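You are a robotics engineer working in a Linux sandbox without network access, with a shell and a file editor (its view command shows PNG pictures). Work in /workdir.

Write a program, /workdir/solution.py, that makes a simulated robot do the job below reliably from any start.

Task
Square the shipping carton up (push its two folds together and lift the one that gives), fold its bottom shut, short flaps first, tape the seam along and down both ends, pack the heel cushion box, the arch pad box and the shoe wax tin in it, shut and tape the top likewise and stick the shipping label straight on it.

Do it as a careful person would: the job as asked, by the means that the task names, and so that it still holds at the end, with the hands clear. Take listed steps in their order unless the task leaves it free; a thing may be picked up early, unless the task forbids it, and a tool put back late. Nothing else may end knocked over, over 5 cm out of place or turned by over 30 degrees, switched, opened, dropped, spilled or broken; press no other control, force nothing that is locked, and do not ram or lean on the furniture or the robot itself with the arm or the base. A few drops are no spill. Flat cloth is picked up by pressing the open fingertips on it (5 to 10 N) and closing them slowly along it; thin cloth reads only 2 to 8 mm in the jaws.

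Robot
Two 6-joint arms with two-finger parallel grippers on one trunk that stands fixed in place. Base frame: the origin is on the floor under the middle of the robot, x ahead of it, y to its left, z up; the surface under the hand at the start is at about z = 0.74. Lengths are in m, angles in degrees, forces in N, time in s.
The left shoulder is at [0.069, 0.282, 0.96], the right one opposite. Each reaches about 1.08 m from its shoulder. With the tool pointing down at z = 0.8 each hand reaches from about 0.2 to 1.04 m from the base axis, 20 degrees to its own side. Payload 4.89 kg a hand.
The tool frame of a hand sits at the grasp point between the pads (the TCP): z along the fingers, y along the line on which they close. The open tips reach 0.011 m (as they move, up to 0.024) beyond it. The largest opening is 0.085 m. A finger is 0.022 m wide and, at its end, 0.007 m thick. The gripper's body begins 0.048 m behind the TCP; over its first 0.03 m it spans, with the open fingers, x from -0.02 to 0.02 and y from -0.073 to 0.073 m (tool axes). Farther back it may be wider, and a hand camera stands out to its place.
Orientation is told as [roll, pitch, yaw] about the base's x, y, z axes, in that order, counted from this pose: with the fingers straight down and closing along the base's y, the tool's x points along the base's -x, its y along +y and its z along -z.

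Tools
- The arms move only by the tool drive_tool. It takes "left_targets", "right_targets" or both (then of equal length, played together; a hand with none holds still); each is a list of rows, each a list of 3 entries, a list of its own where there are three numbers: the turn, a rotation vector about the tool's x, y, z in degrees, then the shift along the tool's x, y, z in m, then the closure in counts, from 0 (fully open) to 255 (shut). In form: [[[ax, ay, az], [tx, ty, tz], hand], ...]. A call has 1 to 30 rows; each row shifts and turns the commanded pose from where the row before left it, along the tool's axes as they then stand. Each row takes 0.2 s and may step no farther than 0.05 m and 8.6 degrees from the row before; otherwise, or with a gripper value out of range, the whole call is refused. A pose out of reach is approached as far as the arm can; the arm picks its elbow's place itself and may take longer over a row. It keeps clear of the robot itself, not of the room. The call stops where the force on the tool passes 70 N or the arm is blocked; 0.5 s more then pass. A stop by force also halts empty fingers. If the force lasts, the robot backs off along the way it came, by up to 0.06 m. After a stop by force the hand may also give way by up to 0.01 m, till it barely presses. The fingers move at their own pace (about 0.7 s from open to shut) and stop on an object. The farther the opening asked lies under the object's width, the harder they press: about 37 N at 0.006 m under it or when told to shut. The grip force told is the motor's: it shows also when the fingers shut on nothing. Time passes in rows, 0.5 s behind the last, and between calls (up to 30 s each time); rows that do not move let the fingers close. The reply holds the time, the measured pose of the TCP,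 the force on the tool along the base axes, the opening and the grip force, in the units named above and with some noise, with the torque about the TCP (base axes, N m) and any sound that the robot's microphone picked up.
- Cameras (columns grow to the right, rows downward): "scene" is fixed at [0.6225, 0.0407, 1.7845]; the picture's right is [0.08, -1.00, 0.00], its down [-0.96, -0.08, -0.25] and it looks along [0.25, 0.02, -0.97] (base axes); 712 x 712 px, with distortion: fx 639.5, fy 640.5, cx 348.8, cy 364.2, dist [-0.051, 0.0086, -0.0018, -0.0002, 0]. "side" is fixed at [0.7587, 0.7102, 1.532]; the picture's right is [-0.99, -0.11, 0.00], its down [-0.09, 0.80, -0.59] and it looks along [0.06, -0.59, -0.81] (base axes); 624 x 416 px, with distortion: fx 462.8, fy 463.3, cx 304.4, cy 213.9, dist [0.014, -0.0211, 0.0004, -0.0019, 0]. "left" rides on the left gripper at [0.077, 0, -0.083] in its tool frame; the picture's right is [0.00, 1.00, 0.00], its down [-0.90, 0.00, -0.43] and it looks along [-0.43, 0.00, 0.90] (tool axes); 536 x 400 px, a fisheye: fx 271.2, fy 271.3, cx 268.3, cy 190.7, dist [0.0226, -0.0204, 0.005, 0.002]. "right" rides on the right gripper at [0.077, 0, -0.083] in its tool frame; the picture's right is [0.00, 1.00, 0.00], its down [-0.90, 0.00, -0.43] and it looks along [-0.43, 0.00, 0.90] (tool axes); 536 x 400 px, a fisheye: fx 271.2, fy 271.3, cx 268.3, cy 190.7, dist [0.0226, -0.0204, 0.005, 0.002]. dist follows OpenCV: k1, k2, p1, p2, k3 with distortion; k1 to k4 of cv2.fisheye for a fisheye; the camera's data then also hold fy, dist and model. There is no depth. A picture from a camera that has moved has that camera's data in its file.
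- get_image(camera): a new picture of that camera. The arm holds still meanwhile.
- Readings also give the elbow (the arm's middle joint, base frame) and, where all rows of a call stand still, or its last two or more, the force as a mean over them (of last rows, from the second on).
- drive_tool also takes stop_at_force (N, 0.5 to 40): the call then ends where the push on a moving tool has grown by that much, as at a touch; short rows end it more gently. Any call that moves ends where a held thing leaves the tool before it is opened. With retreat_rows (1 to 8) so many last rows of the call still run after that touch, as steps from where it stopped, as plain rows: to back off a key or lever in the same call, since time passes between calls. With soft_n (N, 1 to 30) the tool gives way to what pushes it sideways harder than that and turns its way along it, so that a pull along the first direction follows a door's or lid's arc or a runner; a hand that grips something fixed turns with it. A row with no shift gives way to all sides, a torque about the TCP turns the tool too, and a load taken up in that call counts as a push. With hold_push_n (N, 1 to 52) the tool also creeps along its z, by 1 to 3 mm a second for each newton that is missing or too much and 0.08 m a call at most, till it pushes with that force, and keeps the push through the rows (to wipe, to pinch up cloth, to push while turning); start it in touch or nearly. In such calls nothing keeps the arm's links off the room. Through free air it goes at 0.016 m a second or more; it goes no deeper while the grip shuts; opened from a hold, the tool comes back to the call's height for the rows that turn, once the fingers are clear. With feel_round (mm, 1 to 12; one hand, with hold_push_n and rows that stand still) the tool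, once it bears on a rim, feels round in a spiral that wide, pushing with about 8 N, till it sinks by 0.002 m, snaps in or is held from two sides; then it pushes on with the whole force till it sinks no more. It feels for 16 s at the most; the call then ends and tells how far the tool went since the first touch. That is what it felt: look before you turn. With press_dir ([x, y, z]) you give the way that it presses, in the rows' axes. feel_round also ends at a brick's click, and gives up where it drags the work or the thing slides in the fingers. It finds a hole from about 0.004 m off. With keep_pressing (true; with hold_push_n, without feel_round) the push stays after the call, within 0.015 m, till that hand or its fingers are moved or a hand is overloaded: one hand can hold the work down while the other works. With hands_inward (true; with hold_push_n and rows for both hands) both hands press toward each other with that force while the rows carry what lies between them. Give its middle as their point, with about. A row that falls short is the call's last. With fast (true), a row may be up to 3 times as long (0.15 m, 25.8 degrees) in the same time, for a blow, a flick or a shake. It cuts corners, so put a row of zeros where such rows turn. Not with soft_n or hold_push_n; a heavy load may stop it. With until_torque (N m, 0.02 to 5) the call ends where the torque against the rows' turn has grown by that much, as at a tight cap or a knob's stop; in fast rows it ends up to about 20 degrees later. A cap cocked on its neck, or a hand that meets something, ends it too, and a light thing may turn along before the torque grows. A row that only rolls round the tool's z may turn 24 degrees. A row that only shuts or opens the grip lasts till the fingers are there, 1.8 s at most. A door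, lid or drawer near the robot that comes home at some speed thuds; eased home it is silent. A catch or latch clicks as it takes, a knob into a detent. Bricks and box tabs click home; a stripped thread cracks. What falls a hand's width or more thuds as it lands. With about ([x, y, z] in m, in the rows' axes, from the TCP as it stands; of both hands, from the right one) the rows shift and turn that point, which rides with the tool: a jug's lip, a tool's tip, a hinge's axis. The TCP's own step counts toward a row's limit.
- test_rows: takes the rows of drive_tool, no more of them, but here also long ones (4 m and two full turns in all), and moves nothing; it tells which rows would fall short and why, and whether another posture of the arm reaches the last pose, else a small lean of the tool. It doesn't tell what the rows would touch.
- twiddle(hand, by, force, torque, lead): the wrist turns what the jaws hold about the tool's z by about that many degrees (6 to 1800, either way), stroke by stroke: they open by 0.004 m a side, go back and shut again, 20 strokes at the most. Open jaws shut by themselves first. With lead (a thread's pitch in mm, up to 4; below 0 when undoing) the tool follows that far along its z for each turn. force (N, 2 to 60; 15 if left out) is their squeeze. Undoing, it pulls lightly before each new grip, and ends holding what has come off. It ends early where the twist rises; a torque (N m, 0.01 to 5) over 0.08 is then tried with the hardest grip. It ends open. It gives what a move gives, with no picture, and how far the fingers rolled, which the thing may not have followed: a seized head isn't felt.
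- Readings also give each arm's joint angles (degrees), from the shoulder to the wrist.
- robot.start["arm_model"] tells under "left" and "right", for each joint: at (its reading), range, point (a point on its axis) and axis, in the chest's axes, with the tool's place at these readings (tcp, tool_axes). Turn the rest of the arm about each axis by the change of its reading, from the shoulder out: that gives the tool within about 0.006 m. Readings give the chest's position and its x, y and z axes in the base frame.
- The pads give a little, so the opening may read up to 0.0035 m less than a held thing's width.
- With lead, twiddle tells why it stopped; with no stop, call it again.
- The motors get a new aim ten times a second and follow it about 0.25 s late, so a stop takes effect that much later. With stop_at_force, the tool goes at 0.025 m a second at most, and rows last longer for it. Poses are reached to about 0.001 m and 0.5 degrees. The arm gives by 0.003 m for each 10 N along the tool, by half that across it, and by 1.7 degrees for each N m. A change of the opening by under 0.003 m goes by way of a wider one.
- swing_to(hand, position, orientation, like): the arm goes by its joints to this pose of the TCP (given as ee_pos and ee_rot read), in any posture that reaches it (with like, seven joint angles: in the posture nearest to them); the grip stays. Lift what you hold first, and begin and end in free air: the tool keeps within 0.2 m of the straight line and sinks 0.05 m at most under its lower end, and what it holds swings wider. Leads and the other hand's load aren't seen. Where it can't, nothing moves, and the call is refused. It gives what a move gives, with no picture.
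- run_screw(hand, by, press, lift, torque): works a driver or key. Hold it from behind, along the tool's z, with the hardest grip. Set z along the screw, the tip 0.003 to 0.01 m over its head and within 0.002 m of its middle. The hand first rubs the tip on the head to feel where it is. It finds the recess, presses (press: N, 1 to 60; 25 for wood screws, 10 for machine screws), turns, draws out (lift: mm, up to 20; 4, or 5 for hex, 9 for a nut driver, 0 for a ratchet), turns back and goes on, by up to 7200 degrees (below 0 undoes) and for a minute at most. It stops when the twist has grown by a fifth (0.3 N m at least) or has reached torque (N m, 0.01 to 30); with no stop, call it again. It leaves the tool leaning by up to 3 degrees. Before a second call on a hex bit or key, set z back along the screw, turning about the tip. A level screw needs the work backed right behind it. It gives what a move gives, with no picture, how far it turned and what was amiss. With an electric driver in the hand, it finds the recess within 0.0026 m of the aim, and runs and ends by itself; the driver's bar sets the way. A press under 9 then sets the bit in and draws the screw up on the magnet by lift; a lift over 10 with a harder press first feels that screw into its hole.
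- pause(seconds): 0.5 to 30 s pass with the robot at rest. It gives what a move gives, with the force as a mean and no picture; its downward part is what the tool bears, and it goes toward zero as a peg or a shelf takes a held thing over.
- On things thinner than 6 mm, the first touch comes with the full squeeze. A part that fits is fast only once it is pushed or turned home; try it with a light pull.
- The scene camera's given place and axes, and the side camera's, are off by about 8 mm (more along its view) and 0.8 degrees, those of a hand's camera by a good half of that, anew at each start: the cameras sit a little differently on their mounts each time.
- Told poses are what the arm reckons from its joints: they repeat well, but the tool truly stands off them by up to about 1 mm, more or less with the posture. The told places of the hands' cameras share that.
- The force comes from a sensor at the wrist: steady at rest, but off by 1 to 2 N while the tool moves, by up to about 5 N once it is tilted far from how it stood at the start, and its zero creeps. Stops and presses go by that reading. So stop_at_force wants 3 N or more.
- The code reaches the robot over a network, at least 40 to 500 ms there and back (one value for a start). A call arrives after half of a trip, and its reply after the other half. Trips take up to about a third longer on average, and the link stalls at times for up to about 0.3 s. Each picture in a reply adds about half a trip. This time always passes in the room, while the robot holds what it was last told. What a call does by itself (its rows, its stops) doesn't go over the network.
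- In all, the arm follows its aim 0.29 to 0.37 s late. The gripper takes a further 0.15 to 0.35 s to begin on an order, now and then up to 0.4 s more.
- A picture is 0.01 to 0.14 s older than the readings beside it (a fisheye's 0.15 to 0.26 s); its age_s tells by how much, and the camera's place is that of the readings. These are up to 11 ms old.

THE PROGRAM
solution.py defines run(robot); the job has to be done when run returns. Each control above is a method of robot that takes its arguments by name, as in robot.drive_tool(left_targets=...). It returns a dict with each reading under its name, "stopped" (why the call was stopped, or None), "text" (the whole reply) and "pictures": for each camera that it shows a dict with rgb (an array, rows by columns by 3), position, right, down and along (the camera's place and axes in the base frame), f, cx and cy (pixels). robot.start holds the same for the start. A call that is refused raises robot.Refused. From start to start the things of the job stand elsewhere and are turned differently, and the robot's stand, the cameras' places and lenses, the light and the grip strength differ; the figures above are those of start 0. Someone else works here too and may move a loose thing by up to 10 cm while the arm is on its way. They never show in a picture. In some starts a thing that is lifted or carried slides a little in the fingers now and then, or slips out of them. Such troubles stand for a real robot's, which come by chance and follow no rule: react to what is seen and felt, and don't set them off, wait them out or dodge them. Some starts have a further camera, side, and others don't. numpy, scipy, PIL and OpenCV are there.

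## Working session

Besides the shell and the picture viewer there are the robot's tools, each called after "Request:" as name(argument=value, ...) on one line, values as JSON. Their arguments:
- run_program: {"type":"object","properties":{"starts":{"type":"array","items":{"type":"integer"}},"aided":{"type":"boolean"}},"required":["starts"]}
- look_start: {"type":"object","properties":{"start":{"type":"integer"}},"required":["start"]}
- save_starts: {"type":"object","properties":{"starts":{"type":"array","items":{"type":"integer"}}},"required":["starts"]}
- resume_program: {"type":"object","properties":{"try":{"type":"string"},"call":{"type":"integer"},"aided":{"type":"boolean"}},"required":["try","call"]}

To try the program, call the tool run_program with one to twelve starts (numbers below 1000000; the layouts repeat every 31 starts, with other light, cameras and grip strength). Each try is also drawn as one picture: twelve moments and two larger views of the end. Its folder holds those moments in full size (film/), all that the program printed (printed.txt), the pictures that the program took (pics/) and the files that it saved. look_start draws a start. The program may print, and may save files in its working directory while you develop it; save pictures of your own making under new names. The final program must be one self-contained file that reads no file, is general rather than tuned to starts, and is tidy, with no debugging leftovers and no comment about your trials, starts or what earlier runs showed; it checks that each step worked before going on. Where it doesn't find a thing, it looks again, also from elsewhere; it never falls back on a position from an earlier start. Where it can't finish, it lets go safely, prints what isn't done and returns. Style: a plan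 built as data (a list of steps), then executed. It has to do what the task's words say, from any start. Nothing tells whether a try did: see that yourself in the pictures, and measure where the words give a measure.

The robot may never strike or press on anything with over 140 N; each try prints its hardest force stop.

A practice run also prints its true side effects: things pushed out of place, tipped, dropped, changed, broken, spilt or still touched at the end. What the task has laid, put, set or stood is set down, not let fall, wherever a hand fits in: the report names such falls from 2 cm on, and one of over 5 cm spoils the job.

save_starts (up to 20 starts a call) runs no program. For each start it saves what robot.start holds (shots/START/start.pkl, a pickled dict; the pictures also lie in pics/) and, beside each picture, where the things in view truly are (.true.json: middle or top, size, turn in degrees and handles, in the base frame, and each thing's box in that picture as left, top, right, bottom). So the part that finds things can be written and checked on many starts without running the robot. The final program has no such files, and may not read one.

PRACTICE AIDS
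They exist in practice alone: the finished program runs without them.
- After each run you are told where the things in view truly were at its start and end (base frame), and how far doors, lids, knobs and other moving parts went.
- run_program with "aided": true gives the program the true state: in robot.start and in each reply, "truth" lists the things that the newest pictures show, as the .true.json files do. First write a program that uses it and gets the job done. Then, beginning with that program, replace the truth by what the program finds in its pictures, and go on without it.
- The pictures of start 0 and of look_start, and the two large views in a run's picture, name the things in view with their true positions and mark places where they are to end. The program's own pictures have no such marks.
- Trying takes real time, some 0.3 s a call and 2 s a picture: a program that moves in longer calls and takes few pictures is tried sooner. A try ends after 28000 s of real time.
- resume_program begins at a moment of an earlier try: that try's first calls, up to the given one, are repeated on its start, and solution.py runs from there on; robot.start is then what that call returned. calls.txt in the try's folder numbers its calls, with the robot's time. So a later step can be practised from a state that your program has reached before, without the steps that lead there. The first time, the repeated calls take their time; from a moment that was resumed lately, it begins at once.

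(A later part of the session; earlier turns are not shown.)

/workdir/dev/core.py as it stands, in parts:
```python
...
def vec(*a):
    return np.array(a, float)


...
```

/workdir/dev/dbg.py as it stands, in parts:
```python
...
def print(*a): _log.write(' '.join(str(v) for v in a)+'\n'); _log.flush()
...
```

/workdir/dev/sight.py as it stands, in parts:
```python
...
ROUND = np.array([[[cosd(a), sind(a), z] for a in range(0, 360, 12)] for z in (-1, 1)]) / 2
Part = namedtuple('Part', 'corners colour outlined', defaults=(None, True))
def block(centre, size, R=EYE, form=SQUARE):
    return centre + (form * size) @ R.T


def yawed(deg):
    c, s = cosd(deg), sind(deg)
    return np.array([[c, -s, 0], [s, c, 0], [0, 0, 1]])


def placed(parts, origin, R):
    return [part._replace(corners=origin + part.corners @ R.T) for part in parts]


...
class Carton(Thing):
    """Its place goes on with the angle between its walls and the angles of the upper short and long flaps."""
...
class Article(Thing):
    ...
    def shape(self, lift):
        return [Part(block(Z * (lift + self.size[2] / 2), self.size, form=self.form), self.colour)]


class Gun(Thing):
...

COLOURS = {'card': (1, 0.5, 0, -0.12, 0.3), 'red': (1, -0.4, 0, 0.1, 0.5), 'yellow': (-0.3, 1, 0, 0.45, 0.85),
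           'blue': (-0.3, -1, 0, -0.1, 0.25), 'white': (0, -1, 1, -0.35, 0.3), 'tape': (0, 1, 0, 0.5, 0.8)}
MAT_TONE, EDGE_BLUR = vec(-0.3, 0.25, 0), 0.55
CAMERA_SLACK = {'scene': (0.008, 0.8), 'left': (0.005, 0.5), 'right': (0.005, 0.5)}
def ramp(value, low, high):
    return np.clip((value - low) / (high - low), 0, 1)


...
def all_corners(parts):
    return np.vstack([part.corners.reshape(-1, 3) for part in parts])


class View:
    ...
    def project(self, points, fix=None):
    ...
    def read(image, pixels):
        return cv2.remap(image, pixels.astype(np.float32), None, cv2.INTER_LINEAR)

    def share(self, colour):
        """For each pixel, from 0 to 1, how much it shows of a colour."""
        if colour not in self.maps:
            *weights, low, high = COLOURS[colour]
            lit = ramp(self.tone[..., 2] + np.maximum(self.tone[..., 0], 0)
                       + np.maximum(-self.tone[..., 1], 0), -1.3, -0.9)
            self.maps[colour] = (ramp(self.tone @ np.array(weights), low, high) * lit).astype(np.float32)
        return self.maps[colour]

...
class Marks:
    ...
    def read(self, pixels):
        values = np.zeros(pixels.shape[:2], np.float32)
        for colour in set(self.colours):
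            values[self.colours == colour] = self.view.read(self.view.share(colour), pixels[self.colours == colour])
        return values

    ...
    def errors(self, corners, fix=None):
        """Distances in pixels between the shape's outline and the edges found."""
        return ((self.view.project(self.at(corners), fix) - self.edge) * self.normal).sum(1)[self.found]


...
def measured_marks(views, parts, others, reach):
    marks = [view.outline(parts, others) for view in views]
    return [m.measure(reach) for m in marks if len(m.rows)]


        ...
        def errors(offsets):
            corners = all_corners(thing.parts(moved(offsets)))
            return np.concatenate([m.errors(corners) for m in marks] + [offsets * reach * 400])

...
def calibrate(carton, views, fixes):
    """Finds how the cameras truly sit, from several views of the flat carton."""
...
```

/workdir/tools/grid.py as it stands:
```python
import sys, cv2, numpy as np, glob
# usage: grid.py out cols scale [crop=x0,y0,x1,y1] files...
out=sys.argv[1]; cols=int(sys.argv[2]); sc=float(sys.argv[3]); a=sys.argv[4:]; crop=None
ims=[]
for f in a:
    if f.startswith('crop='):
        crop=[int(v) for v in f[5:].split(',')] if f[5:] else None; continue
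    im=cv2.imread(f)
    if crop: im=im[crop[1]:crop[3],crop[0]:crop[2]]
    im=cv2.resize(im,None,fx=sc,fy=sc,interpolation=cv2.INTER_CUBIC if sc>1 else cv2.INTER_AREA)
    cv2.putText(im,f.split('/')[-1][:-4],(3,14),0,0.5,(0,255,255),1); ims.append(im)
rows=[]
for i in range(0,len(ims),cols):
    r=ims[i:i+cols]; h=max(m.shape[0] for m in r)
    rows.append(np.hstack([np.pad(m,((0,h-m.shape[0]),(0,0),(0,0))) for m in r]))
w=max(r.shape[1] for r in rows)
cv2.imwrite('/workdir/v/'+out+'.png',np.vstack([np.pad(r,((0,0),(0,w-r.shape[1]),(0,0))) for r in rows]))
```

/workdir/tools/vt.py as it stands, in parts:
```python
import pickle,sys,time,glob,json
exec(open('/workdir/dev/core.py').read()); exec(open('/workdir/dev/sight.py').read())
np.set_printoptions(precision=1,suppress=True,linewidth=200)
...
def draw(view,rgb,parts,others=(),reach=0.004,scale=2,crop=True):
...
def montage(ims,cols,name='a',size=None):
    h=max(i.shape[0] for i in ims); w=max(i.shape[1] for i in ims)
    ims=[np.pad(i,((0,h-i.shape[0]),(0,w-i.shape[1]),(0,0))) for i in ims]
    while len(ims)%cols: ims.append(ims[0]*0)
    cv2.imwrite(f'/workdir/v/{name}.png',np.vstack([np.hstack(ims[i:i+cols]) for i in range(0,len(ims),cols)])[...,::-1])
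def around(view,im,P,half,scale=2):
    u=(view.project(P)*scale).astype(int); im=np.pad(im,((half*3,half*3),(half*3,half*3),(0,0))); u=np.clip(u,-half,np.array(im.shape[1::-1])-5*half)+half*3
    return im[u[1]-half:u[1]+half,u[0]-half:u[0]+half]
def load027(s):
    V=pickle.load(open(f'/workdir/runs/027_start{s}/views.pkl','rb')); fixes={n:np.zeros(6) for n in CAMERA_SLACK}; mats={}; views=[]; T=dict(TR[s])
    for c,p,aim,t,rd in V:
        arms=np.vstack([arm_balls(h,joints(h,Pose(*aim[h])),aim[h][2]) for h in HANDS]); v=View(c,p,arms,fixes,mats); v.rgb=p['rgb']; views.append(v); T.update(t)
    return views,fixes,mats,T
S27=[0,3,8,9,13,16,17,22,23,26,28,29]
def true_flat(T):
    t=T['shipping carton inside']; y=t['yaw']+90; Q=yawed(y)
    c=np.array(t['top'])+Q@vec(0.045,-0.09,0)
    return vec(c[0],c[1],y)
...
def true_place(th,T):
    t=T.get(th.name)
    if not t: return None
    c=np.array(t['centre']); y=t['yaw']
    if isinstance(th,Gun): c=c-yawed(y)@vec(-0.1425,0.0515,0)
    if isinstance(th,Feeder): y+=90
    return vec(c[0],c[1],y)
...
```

View /workdir/v/a.png

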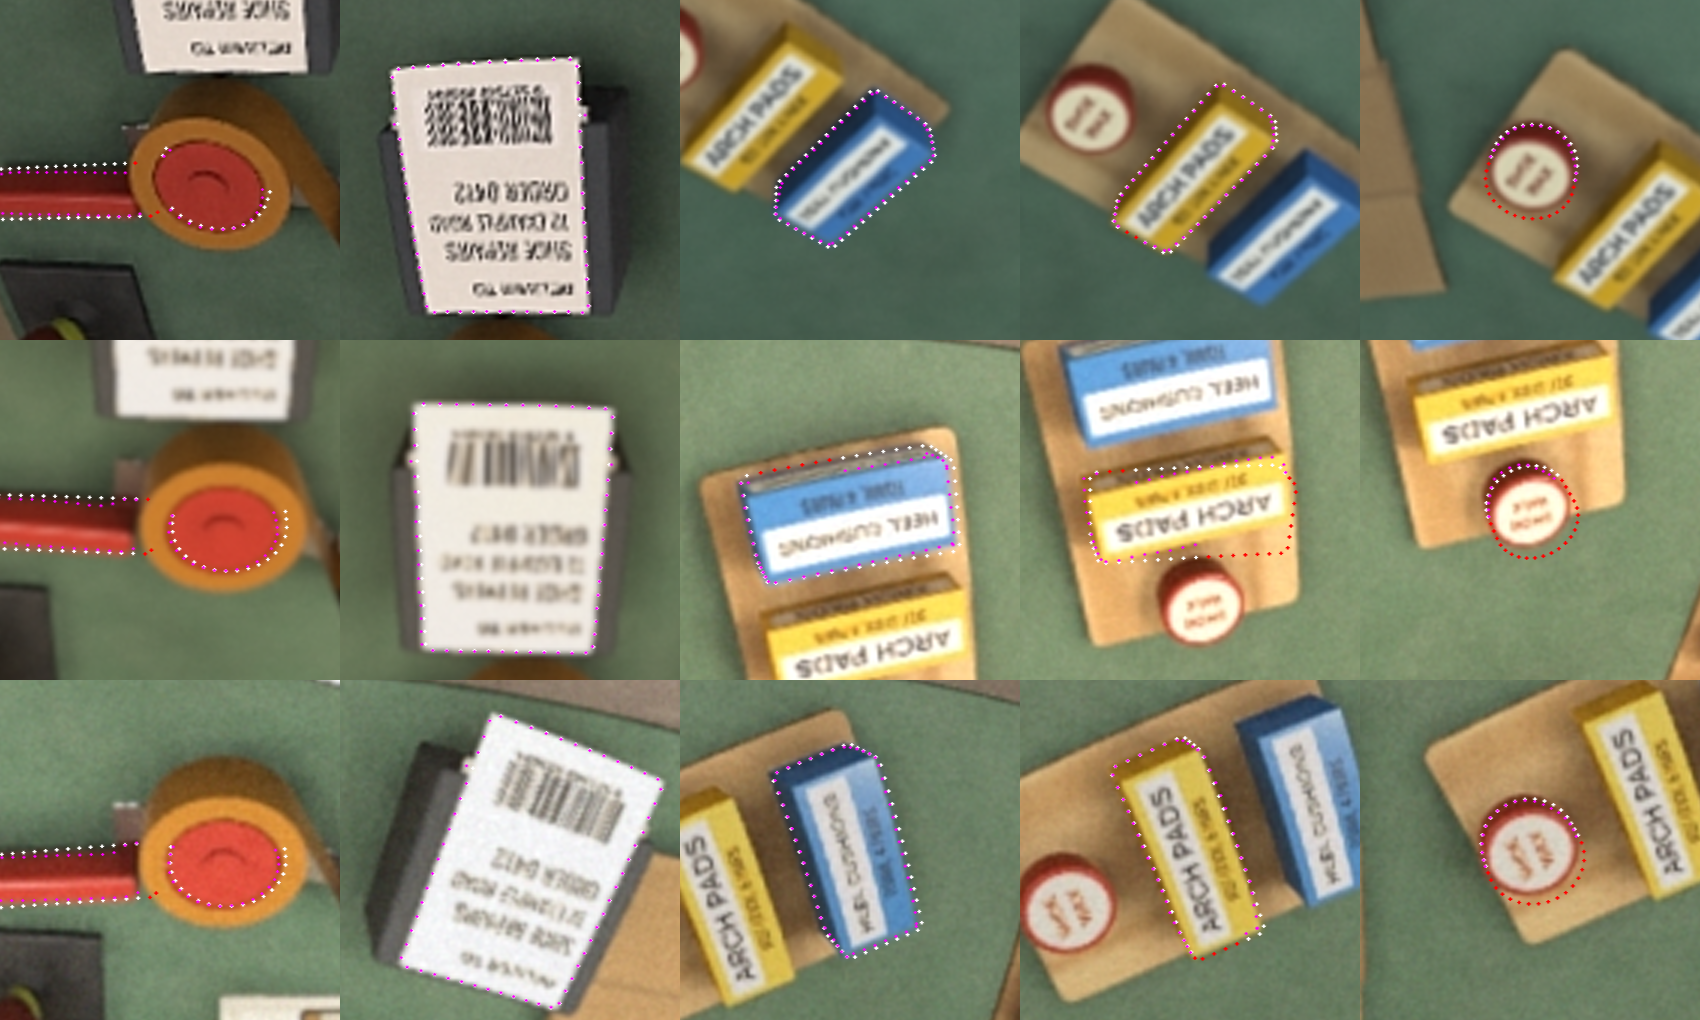

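```bash
cd /workdir; cat > /tmp/t4.py <<'E'
exec(open('/workdir/tools/vt.py').read())
np.set_printoptions(precision=2)
D={}
for s in S27:
    views,fixes,mats,T=load027(s); C=Carton('carton',np.r_[true_flat(T),2,0,0]); calibrate(C,views,fixes); D[s]=(views,T,C)
    o=[]
    for v in views[:2]:
        def at(name,u,w,z):
            t=T[name]; P=vec(*t['centre'][:2],z)+yawed(t['yaw'])@vec(u,w,0); return v.read(v.tone,v.project(P[None,None]))[0,0]
        best=lambda name,w,z,f: max((at(name,u,ww,z) for u in(-0.045,0.045) for ww in(-w,w)),key=f)
        o+=['wood',at('shoe wax tin',0.055,0,0.749),'Y',best('arch pad box',0.016,0.779,lambda t:t[1]),'B',best('heel cushion box',0.018,0.785,lambda t:-t[1]),'lid',at('shoe wax tin',0,0.019,0.774),'|']
    print(s,*o)
E
python3 /tmp/t4.py; python3 tools/grid.py a 3 1.0 runs/022_start2/pics/0[01][0-9]_right.png
```

```text
0 wood [0.11 0.45 0.22] Y [0.15 1.5  0.44] B [-0.67 -0.35  0.09] lid [-0.02  0.24  0.71] | wood [0.12 0.46 0.21] Y [0.1  1.18 0.43] B [-0.57 -0.28  0.12] lid [-0.12  0.19  0.66] |
3 wood [0.11 0.45 0.26] Y [0.17 1.43 0.47] B [-0.66 -0.32  0.17] lid [-0.    0.26  0.74] | wood [0.14 0.47 0.23] Y [0.17 1.33 0.44] B [-0.62 -0.29  0.17] lid [0.01 0.25 0.69] |
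8 wood [0.11 0.41 0.22] Y [0.08 1.08 0.42] B [-0.6  -0.3   0.13] lid [-0.07  0.12  0.61] | wood [0.12 0.44 0.2 ] Y [0.01 0.86 0.45] B [-0.59 -0.3   0.12] lid [-0.07  0.07  0.55] |
9 wood [0.12 0.45 0.18] Y [0.15 1.39 0.44] B [-0.56 -0.29  0.2 ] lid [-0.01  0.24  0.68] | wood [0.13 0.46 0.2 ] Y [0.14 1.39 0.45] B [-0.7  -0.33  0.14] lid [0.   0.21 0.59] |
13 wood [0.11 0.43 0.22] Y [0.09 1.22 0.43] B [-0.68 -0.31  0.13] lid [-0.11  0.16  0.63] | wood [0.11 0.43 0.22] Y [0.04 0.99 0.44] B [-0.6  -0.29  0.14] lid [-0.05  0.12  0.56] |
16 wood [0.12 0.48 0.14] Y [0.15 1.4  0.41] B [-0.61 -0.3   0.13] lid [-0.03  0.24  0.65] | wood [0.12 0.48 0.16] Y [0.1  1.19 0.41] B [-0.59 -0.3   0.13] lid [-0.06  0.2   0.54] |
17 wood [0.13 0.44 0.19] Y [0.16 1.33 0.45] B [-0.6  -0.3   0.18] lid [-0.04  0.26  0.71] | wood [0.11 0.46 0.2 ] Y [0.13 1.36 0.43] B [-0.66 -0.32  0.13] lid [-0.03  0.21  0.65] |
22 wood [-0.39 -0.08  0.56] Y [-0.19  0.25 -0.3 ] B [-0.62 -0.33  0.14] lid [-0.4  -0.09  0.54] | wood [0.11 0.45 0.22] Y [0.15 1.35 0.47] B [-0.61 -0.3   0.14] lid [-0.04  0.25  0.71] |
23 wood [0.1  0.43 0.23] Y [-0.05  0.43  0.6 ] B [-0.28 -0.17  0.44] lid [-0.13  0.17  0.67] | wood [0.11 0.45 0.22] Y [-0.05  0.89  0.46] B [-0.64 -0.32  0.17] lid [-0.15  0.08  0.56] |
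26 wood [0.1  0.44 0.21] Y [0.13 1.08 0.48] B [-0.53 -0.28  0.25] lid [-0.06  0.23  0.7 ] | wood [0.12 0.47 0.23] Y [0.14 1.54 0.5 ] B [-0.67 -0.32  0.25] lid [-0.03  0.19  0.68] |
28 wood [0.11 0.42 0.2 ] Y [0.04 0.82 0.43] B [-0.37 -0.21  0.25] lid [-0.1   0.12  0.58] | wood [0.1  0.43 0.22] Y [-0.    0.82  0.47] B [-0.61 -0.3   0.17] lid [-0.11  0.06  0.55] |
29 wood [0.1  0.44 0.28] Y [0.15 1.41 0.47] B [-0.68 -0.33  0.13] lid [-0.06  0.22  0.74] | wood [0.12 0.45 0.25] Y [0.15 1.39 0.47] B [-0.62 -0.3   0.15] lid [-0.01  0.2   0.69] |
```

View /workdir/v/a.png

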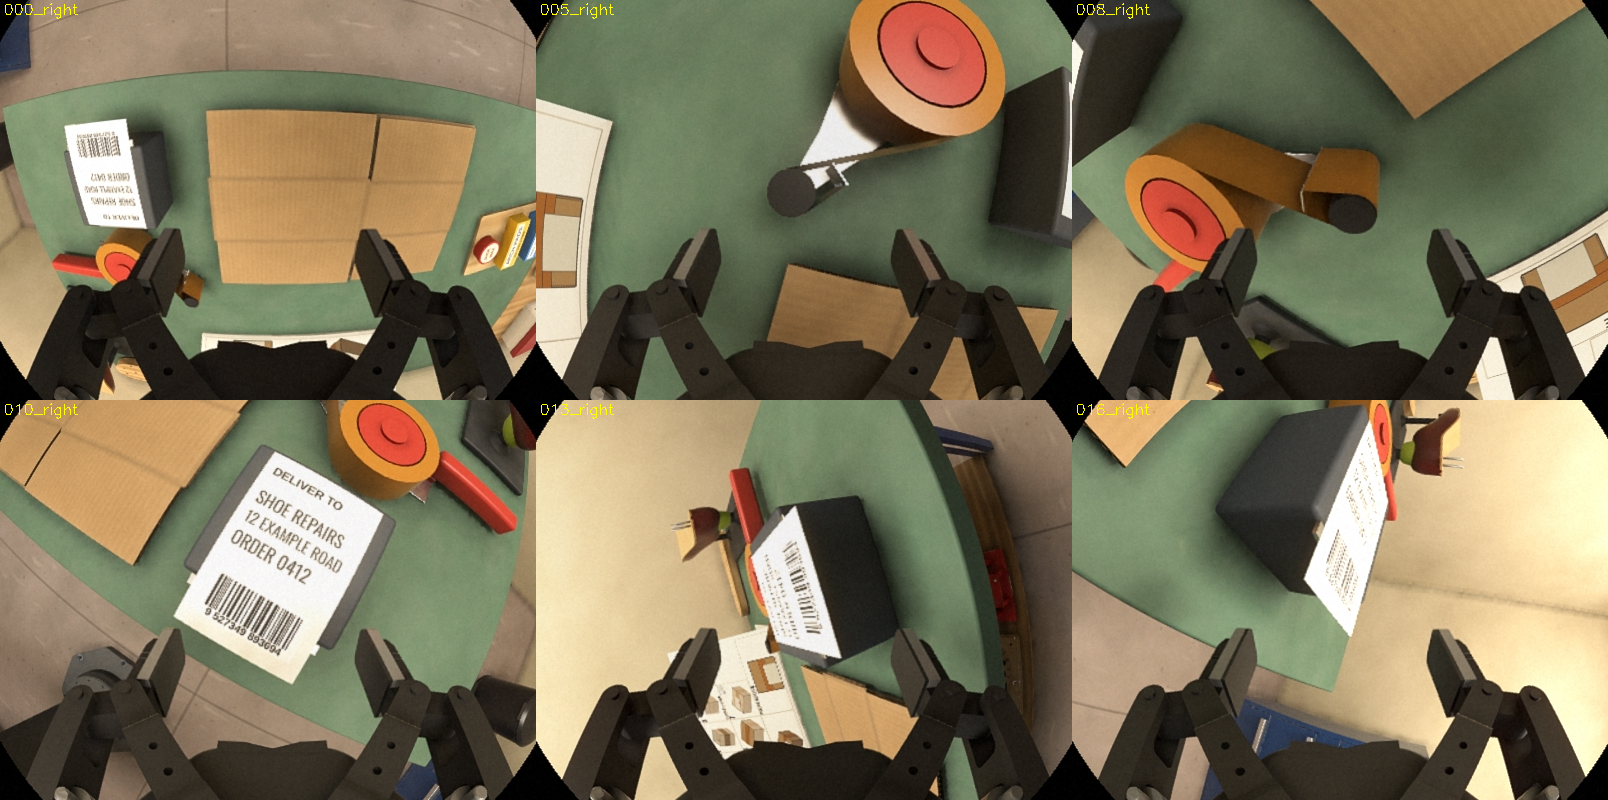

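```bash
cd /workdir; python3 - <<'E'
s=open('dev/sight.py').read()
a=s.index("COLOURS = {"); b=s.index("MAT_TONE, EDGE")
s=s[:a]+"""COLOURS = {'card': (1, 0.5, 0, -0.12, 0.3), 'red': (1, -0.4, 0, 0.05, 0.55), 'yellow': (-0.3, 1, 0, 0.47, 0.77),
           'blue': (-0.3, -1, 0, -0.15, 0.25), 'white': (0, -1, 1, -0.2, 0.3), 'tape': (0, 1, 0, 0.5, 0.8)}
"""+s[b:]
s=s.replace('''        if colour not in self.maps:
            *weights''','''        if colour not in self.maps and colour.startswith('printed '):
            ground = self.share(colour.split()[1])
            near = cv2.dilate(cv2.blur(ground, (3, 3)), cv2.getStructuringElement(cv2.MORPH_ELLIPSE, (25, 25)))
            both = np.maximum(ground, self.share('white') * ramp(near, 0.2, 0.6))
            self.maps[colour] = cv2.morphologyEx(both, cv2.MORPH_CLOSE, np.ones((3, 3), np.uint8))
        elif colour not in self.maps:
            *weights''')
s=s.replace("form=self.form), self.colour)]","form=self.form), 'printed ' + self.colour)]")
open('dev/sight.py','w').write(s)
E
cat > /tmp/t5.py <<'E'
exec(open('/workdir/tools/vt.py').read())
np.set_printoptions(precision=2)
D=[]
for s in S27:
    views,fixes,mats,T=load027(s); C=Carton('carton',np.r_[true_flat(T),2,0,0]); calibrate(C,views,fixes)
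    G=Gun('red tape gun',(0,0,0)); p=true_place(G,T)
    if p is None: continue
    for v in views: v.maps['dark']=ramp(-v.tone[...,2]+np.abs(v.tone[...,1]-0.2)*-1,0.3,0.8).astype(np.float32)
    D.append(([v for v in views if v.name!='left'],p))
def parts(q,p):
    q=q/1e3
    P=[Part(block(vec(q[0],q[1],q[3]-0.001),(2*q[2],2*q[2],0.002),form=ROUND),'red'),
       Part(block(vec((q[4]-0.15)/2,q[5],q[7]),(-0.15-q[4],q[6],q[8])),'red'),
       Part(block(vec(q[0],q[1],0),(0.104,0.104,0.048),form=ROUND),None,False),
       Part(block(vec(q[9],q[10],q[12]-0.0005),(2*q[11],2*q[11],0.001),form=ROUND[:,::3]),'dark')]
    return placed(P,vec(p[0],p[1],0.769),yawed(p[2]))
q=vec(-101,58,37,26,-290,35,22,0,32,0,0,11,28)
for reach in(0.008,0.005,0.004,0.003):
    M=[(p,measured_marks(vs,parts(q,p),(),reach)) for vs,p in D]
    f=lambda q: np.concatenate([m.errors(all_corners(parts(q,p))) for p,ms in M for m in ms]+[(q-q0)*0.3])
    q0=q.copy(); q=least_squares(f,q,loss='soft_l1',f_scale=0.7).x; print(q,np.median(np.abs(f(q))))
montage([around(v,draw(v,v.rgb,parts(q,p),scale=3),vec(p[0]-0.05,p[1]-0.13,0.77),300,3)[130:470] for vs,p in D[:3] for v in vs[:3]],3)
E
python3 /tmp/t5.py
```

```text
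[-105.16   61.78   35.28   25.25 -289.26   35.6    16.96    0.32   27.42   -1.71    2.99   11.42   24.96] 0.5361631296908052
[-105.22   61.85   35.43   25.23 -289.44   35.66   17.06    0.37   27.2    -2.55    3.66   12.41   24.63] 0.5314184938896537
[-105.22   61.85   35.44   25.23 -289.44   35.66   17.06    0.38   27.18   -2.93    4.06   12.72   24.55] 0.5342842174913948
[-105.21   61.85   35.44   25.23 -289.54   35.68   17.15    0.41   27.05   -3.09    4.16   12.83   24.4 ] 0.5347382974989016
```

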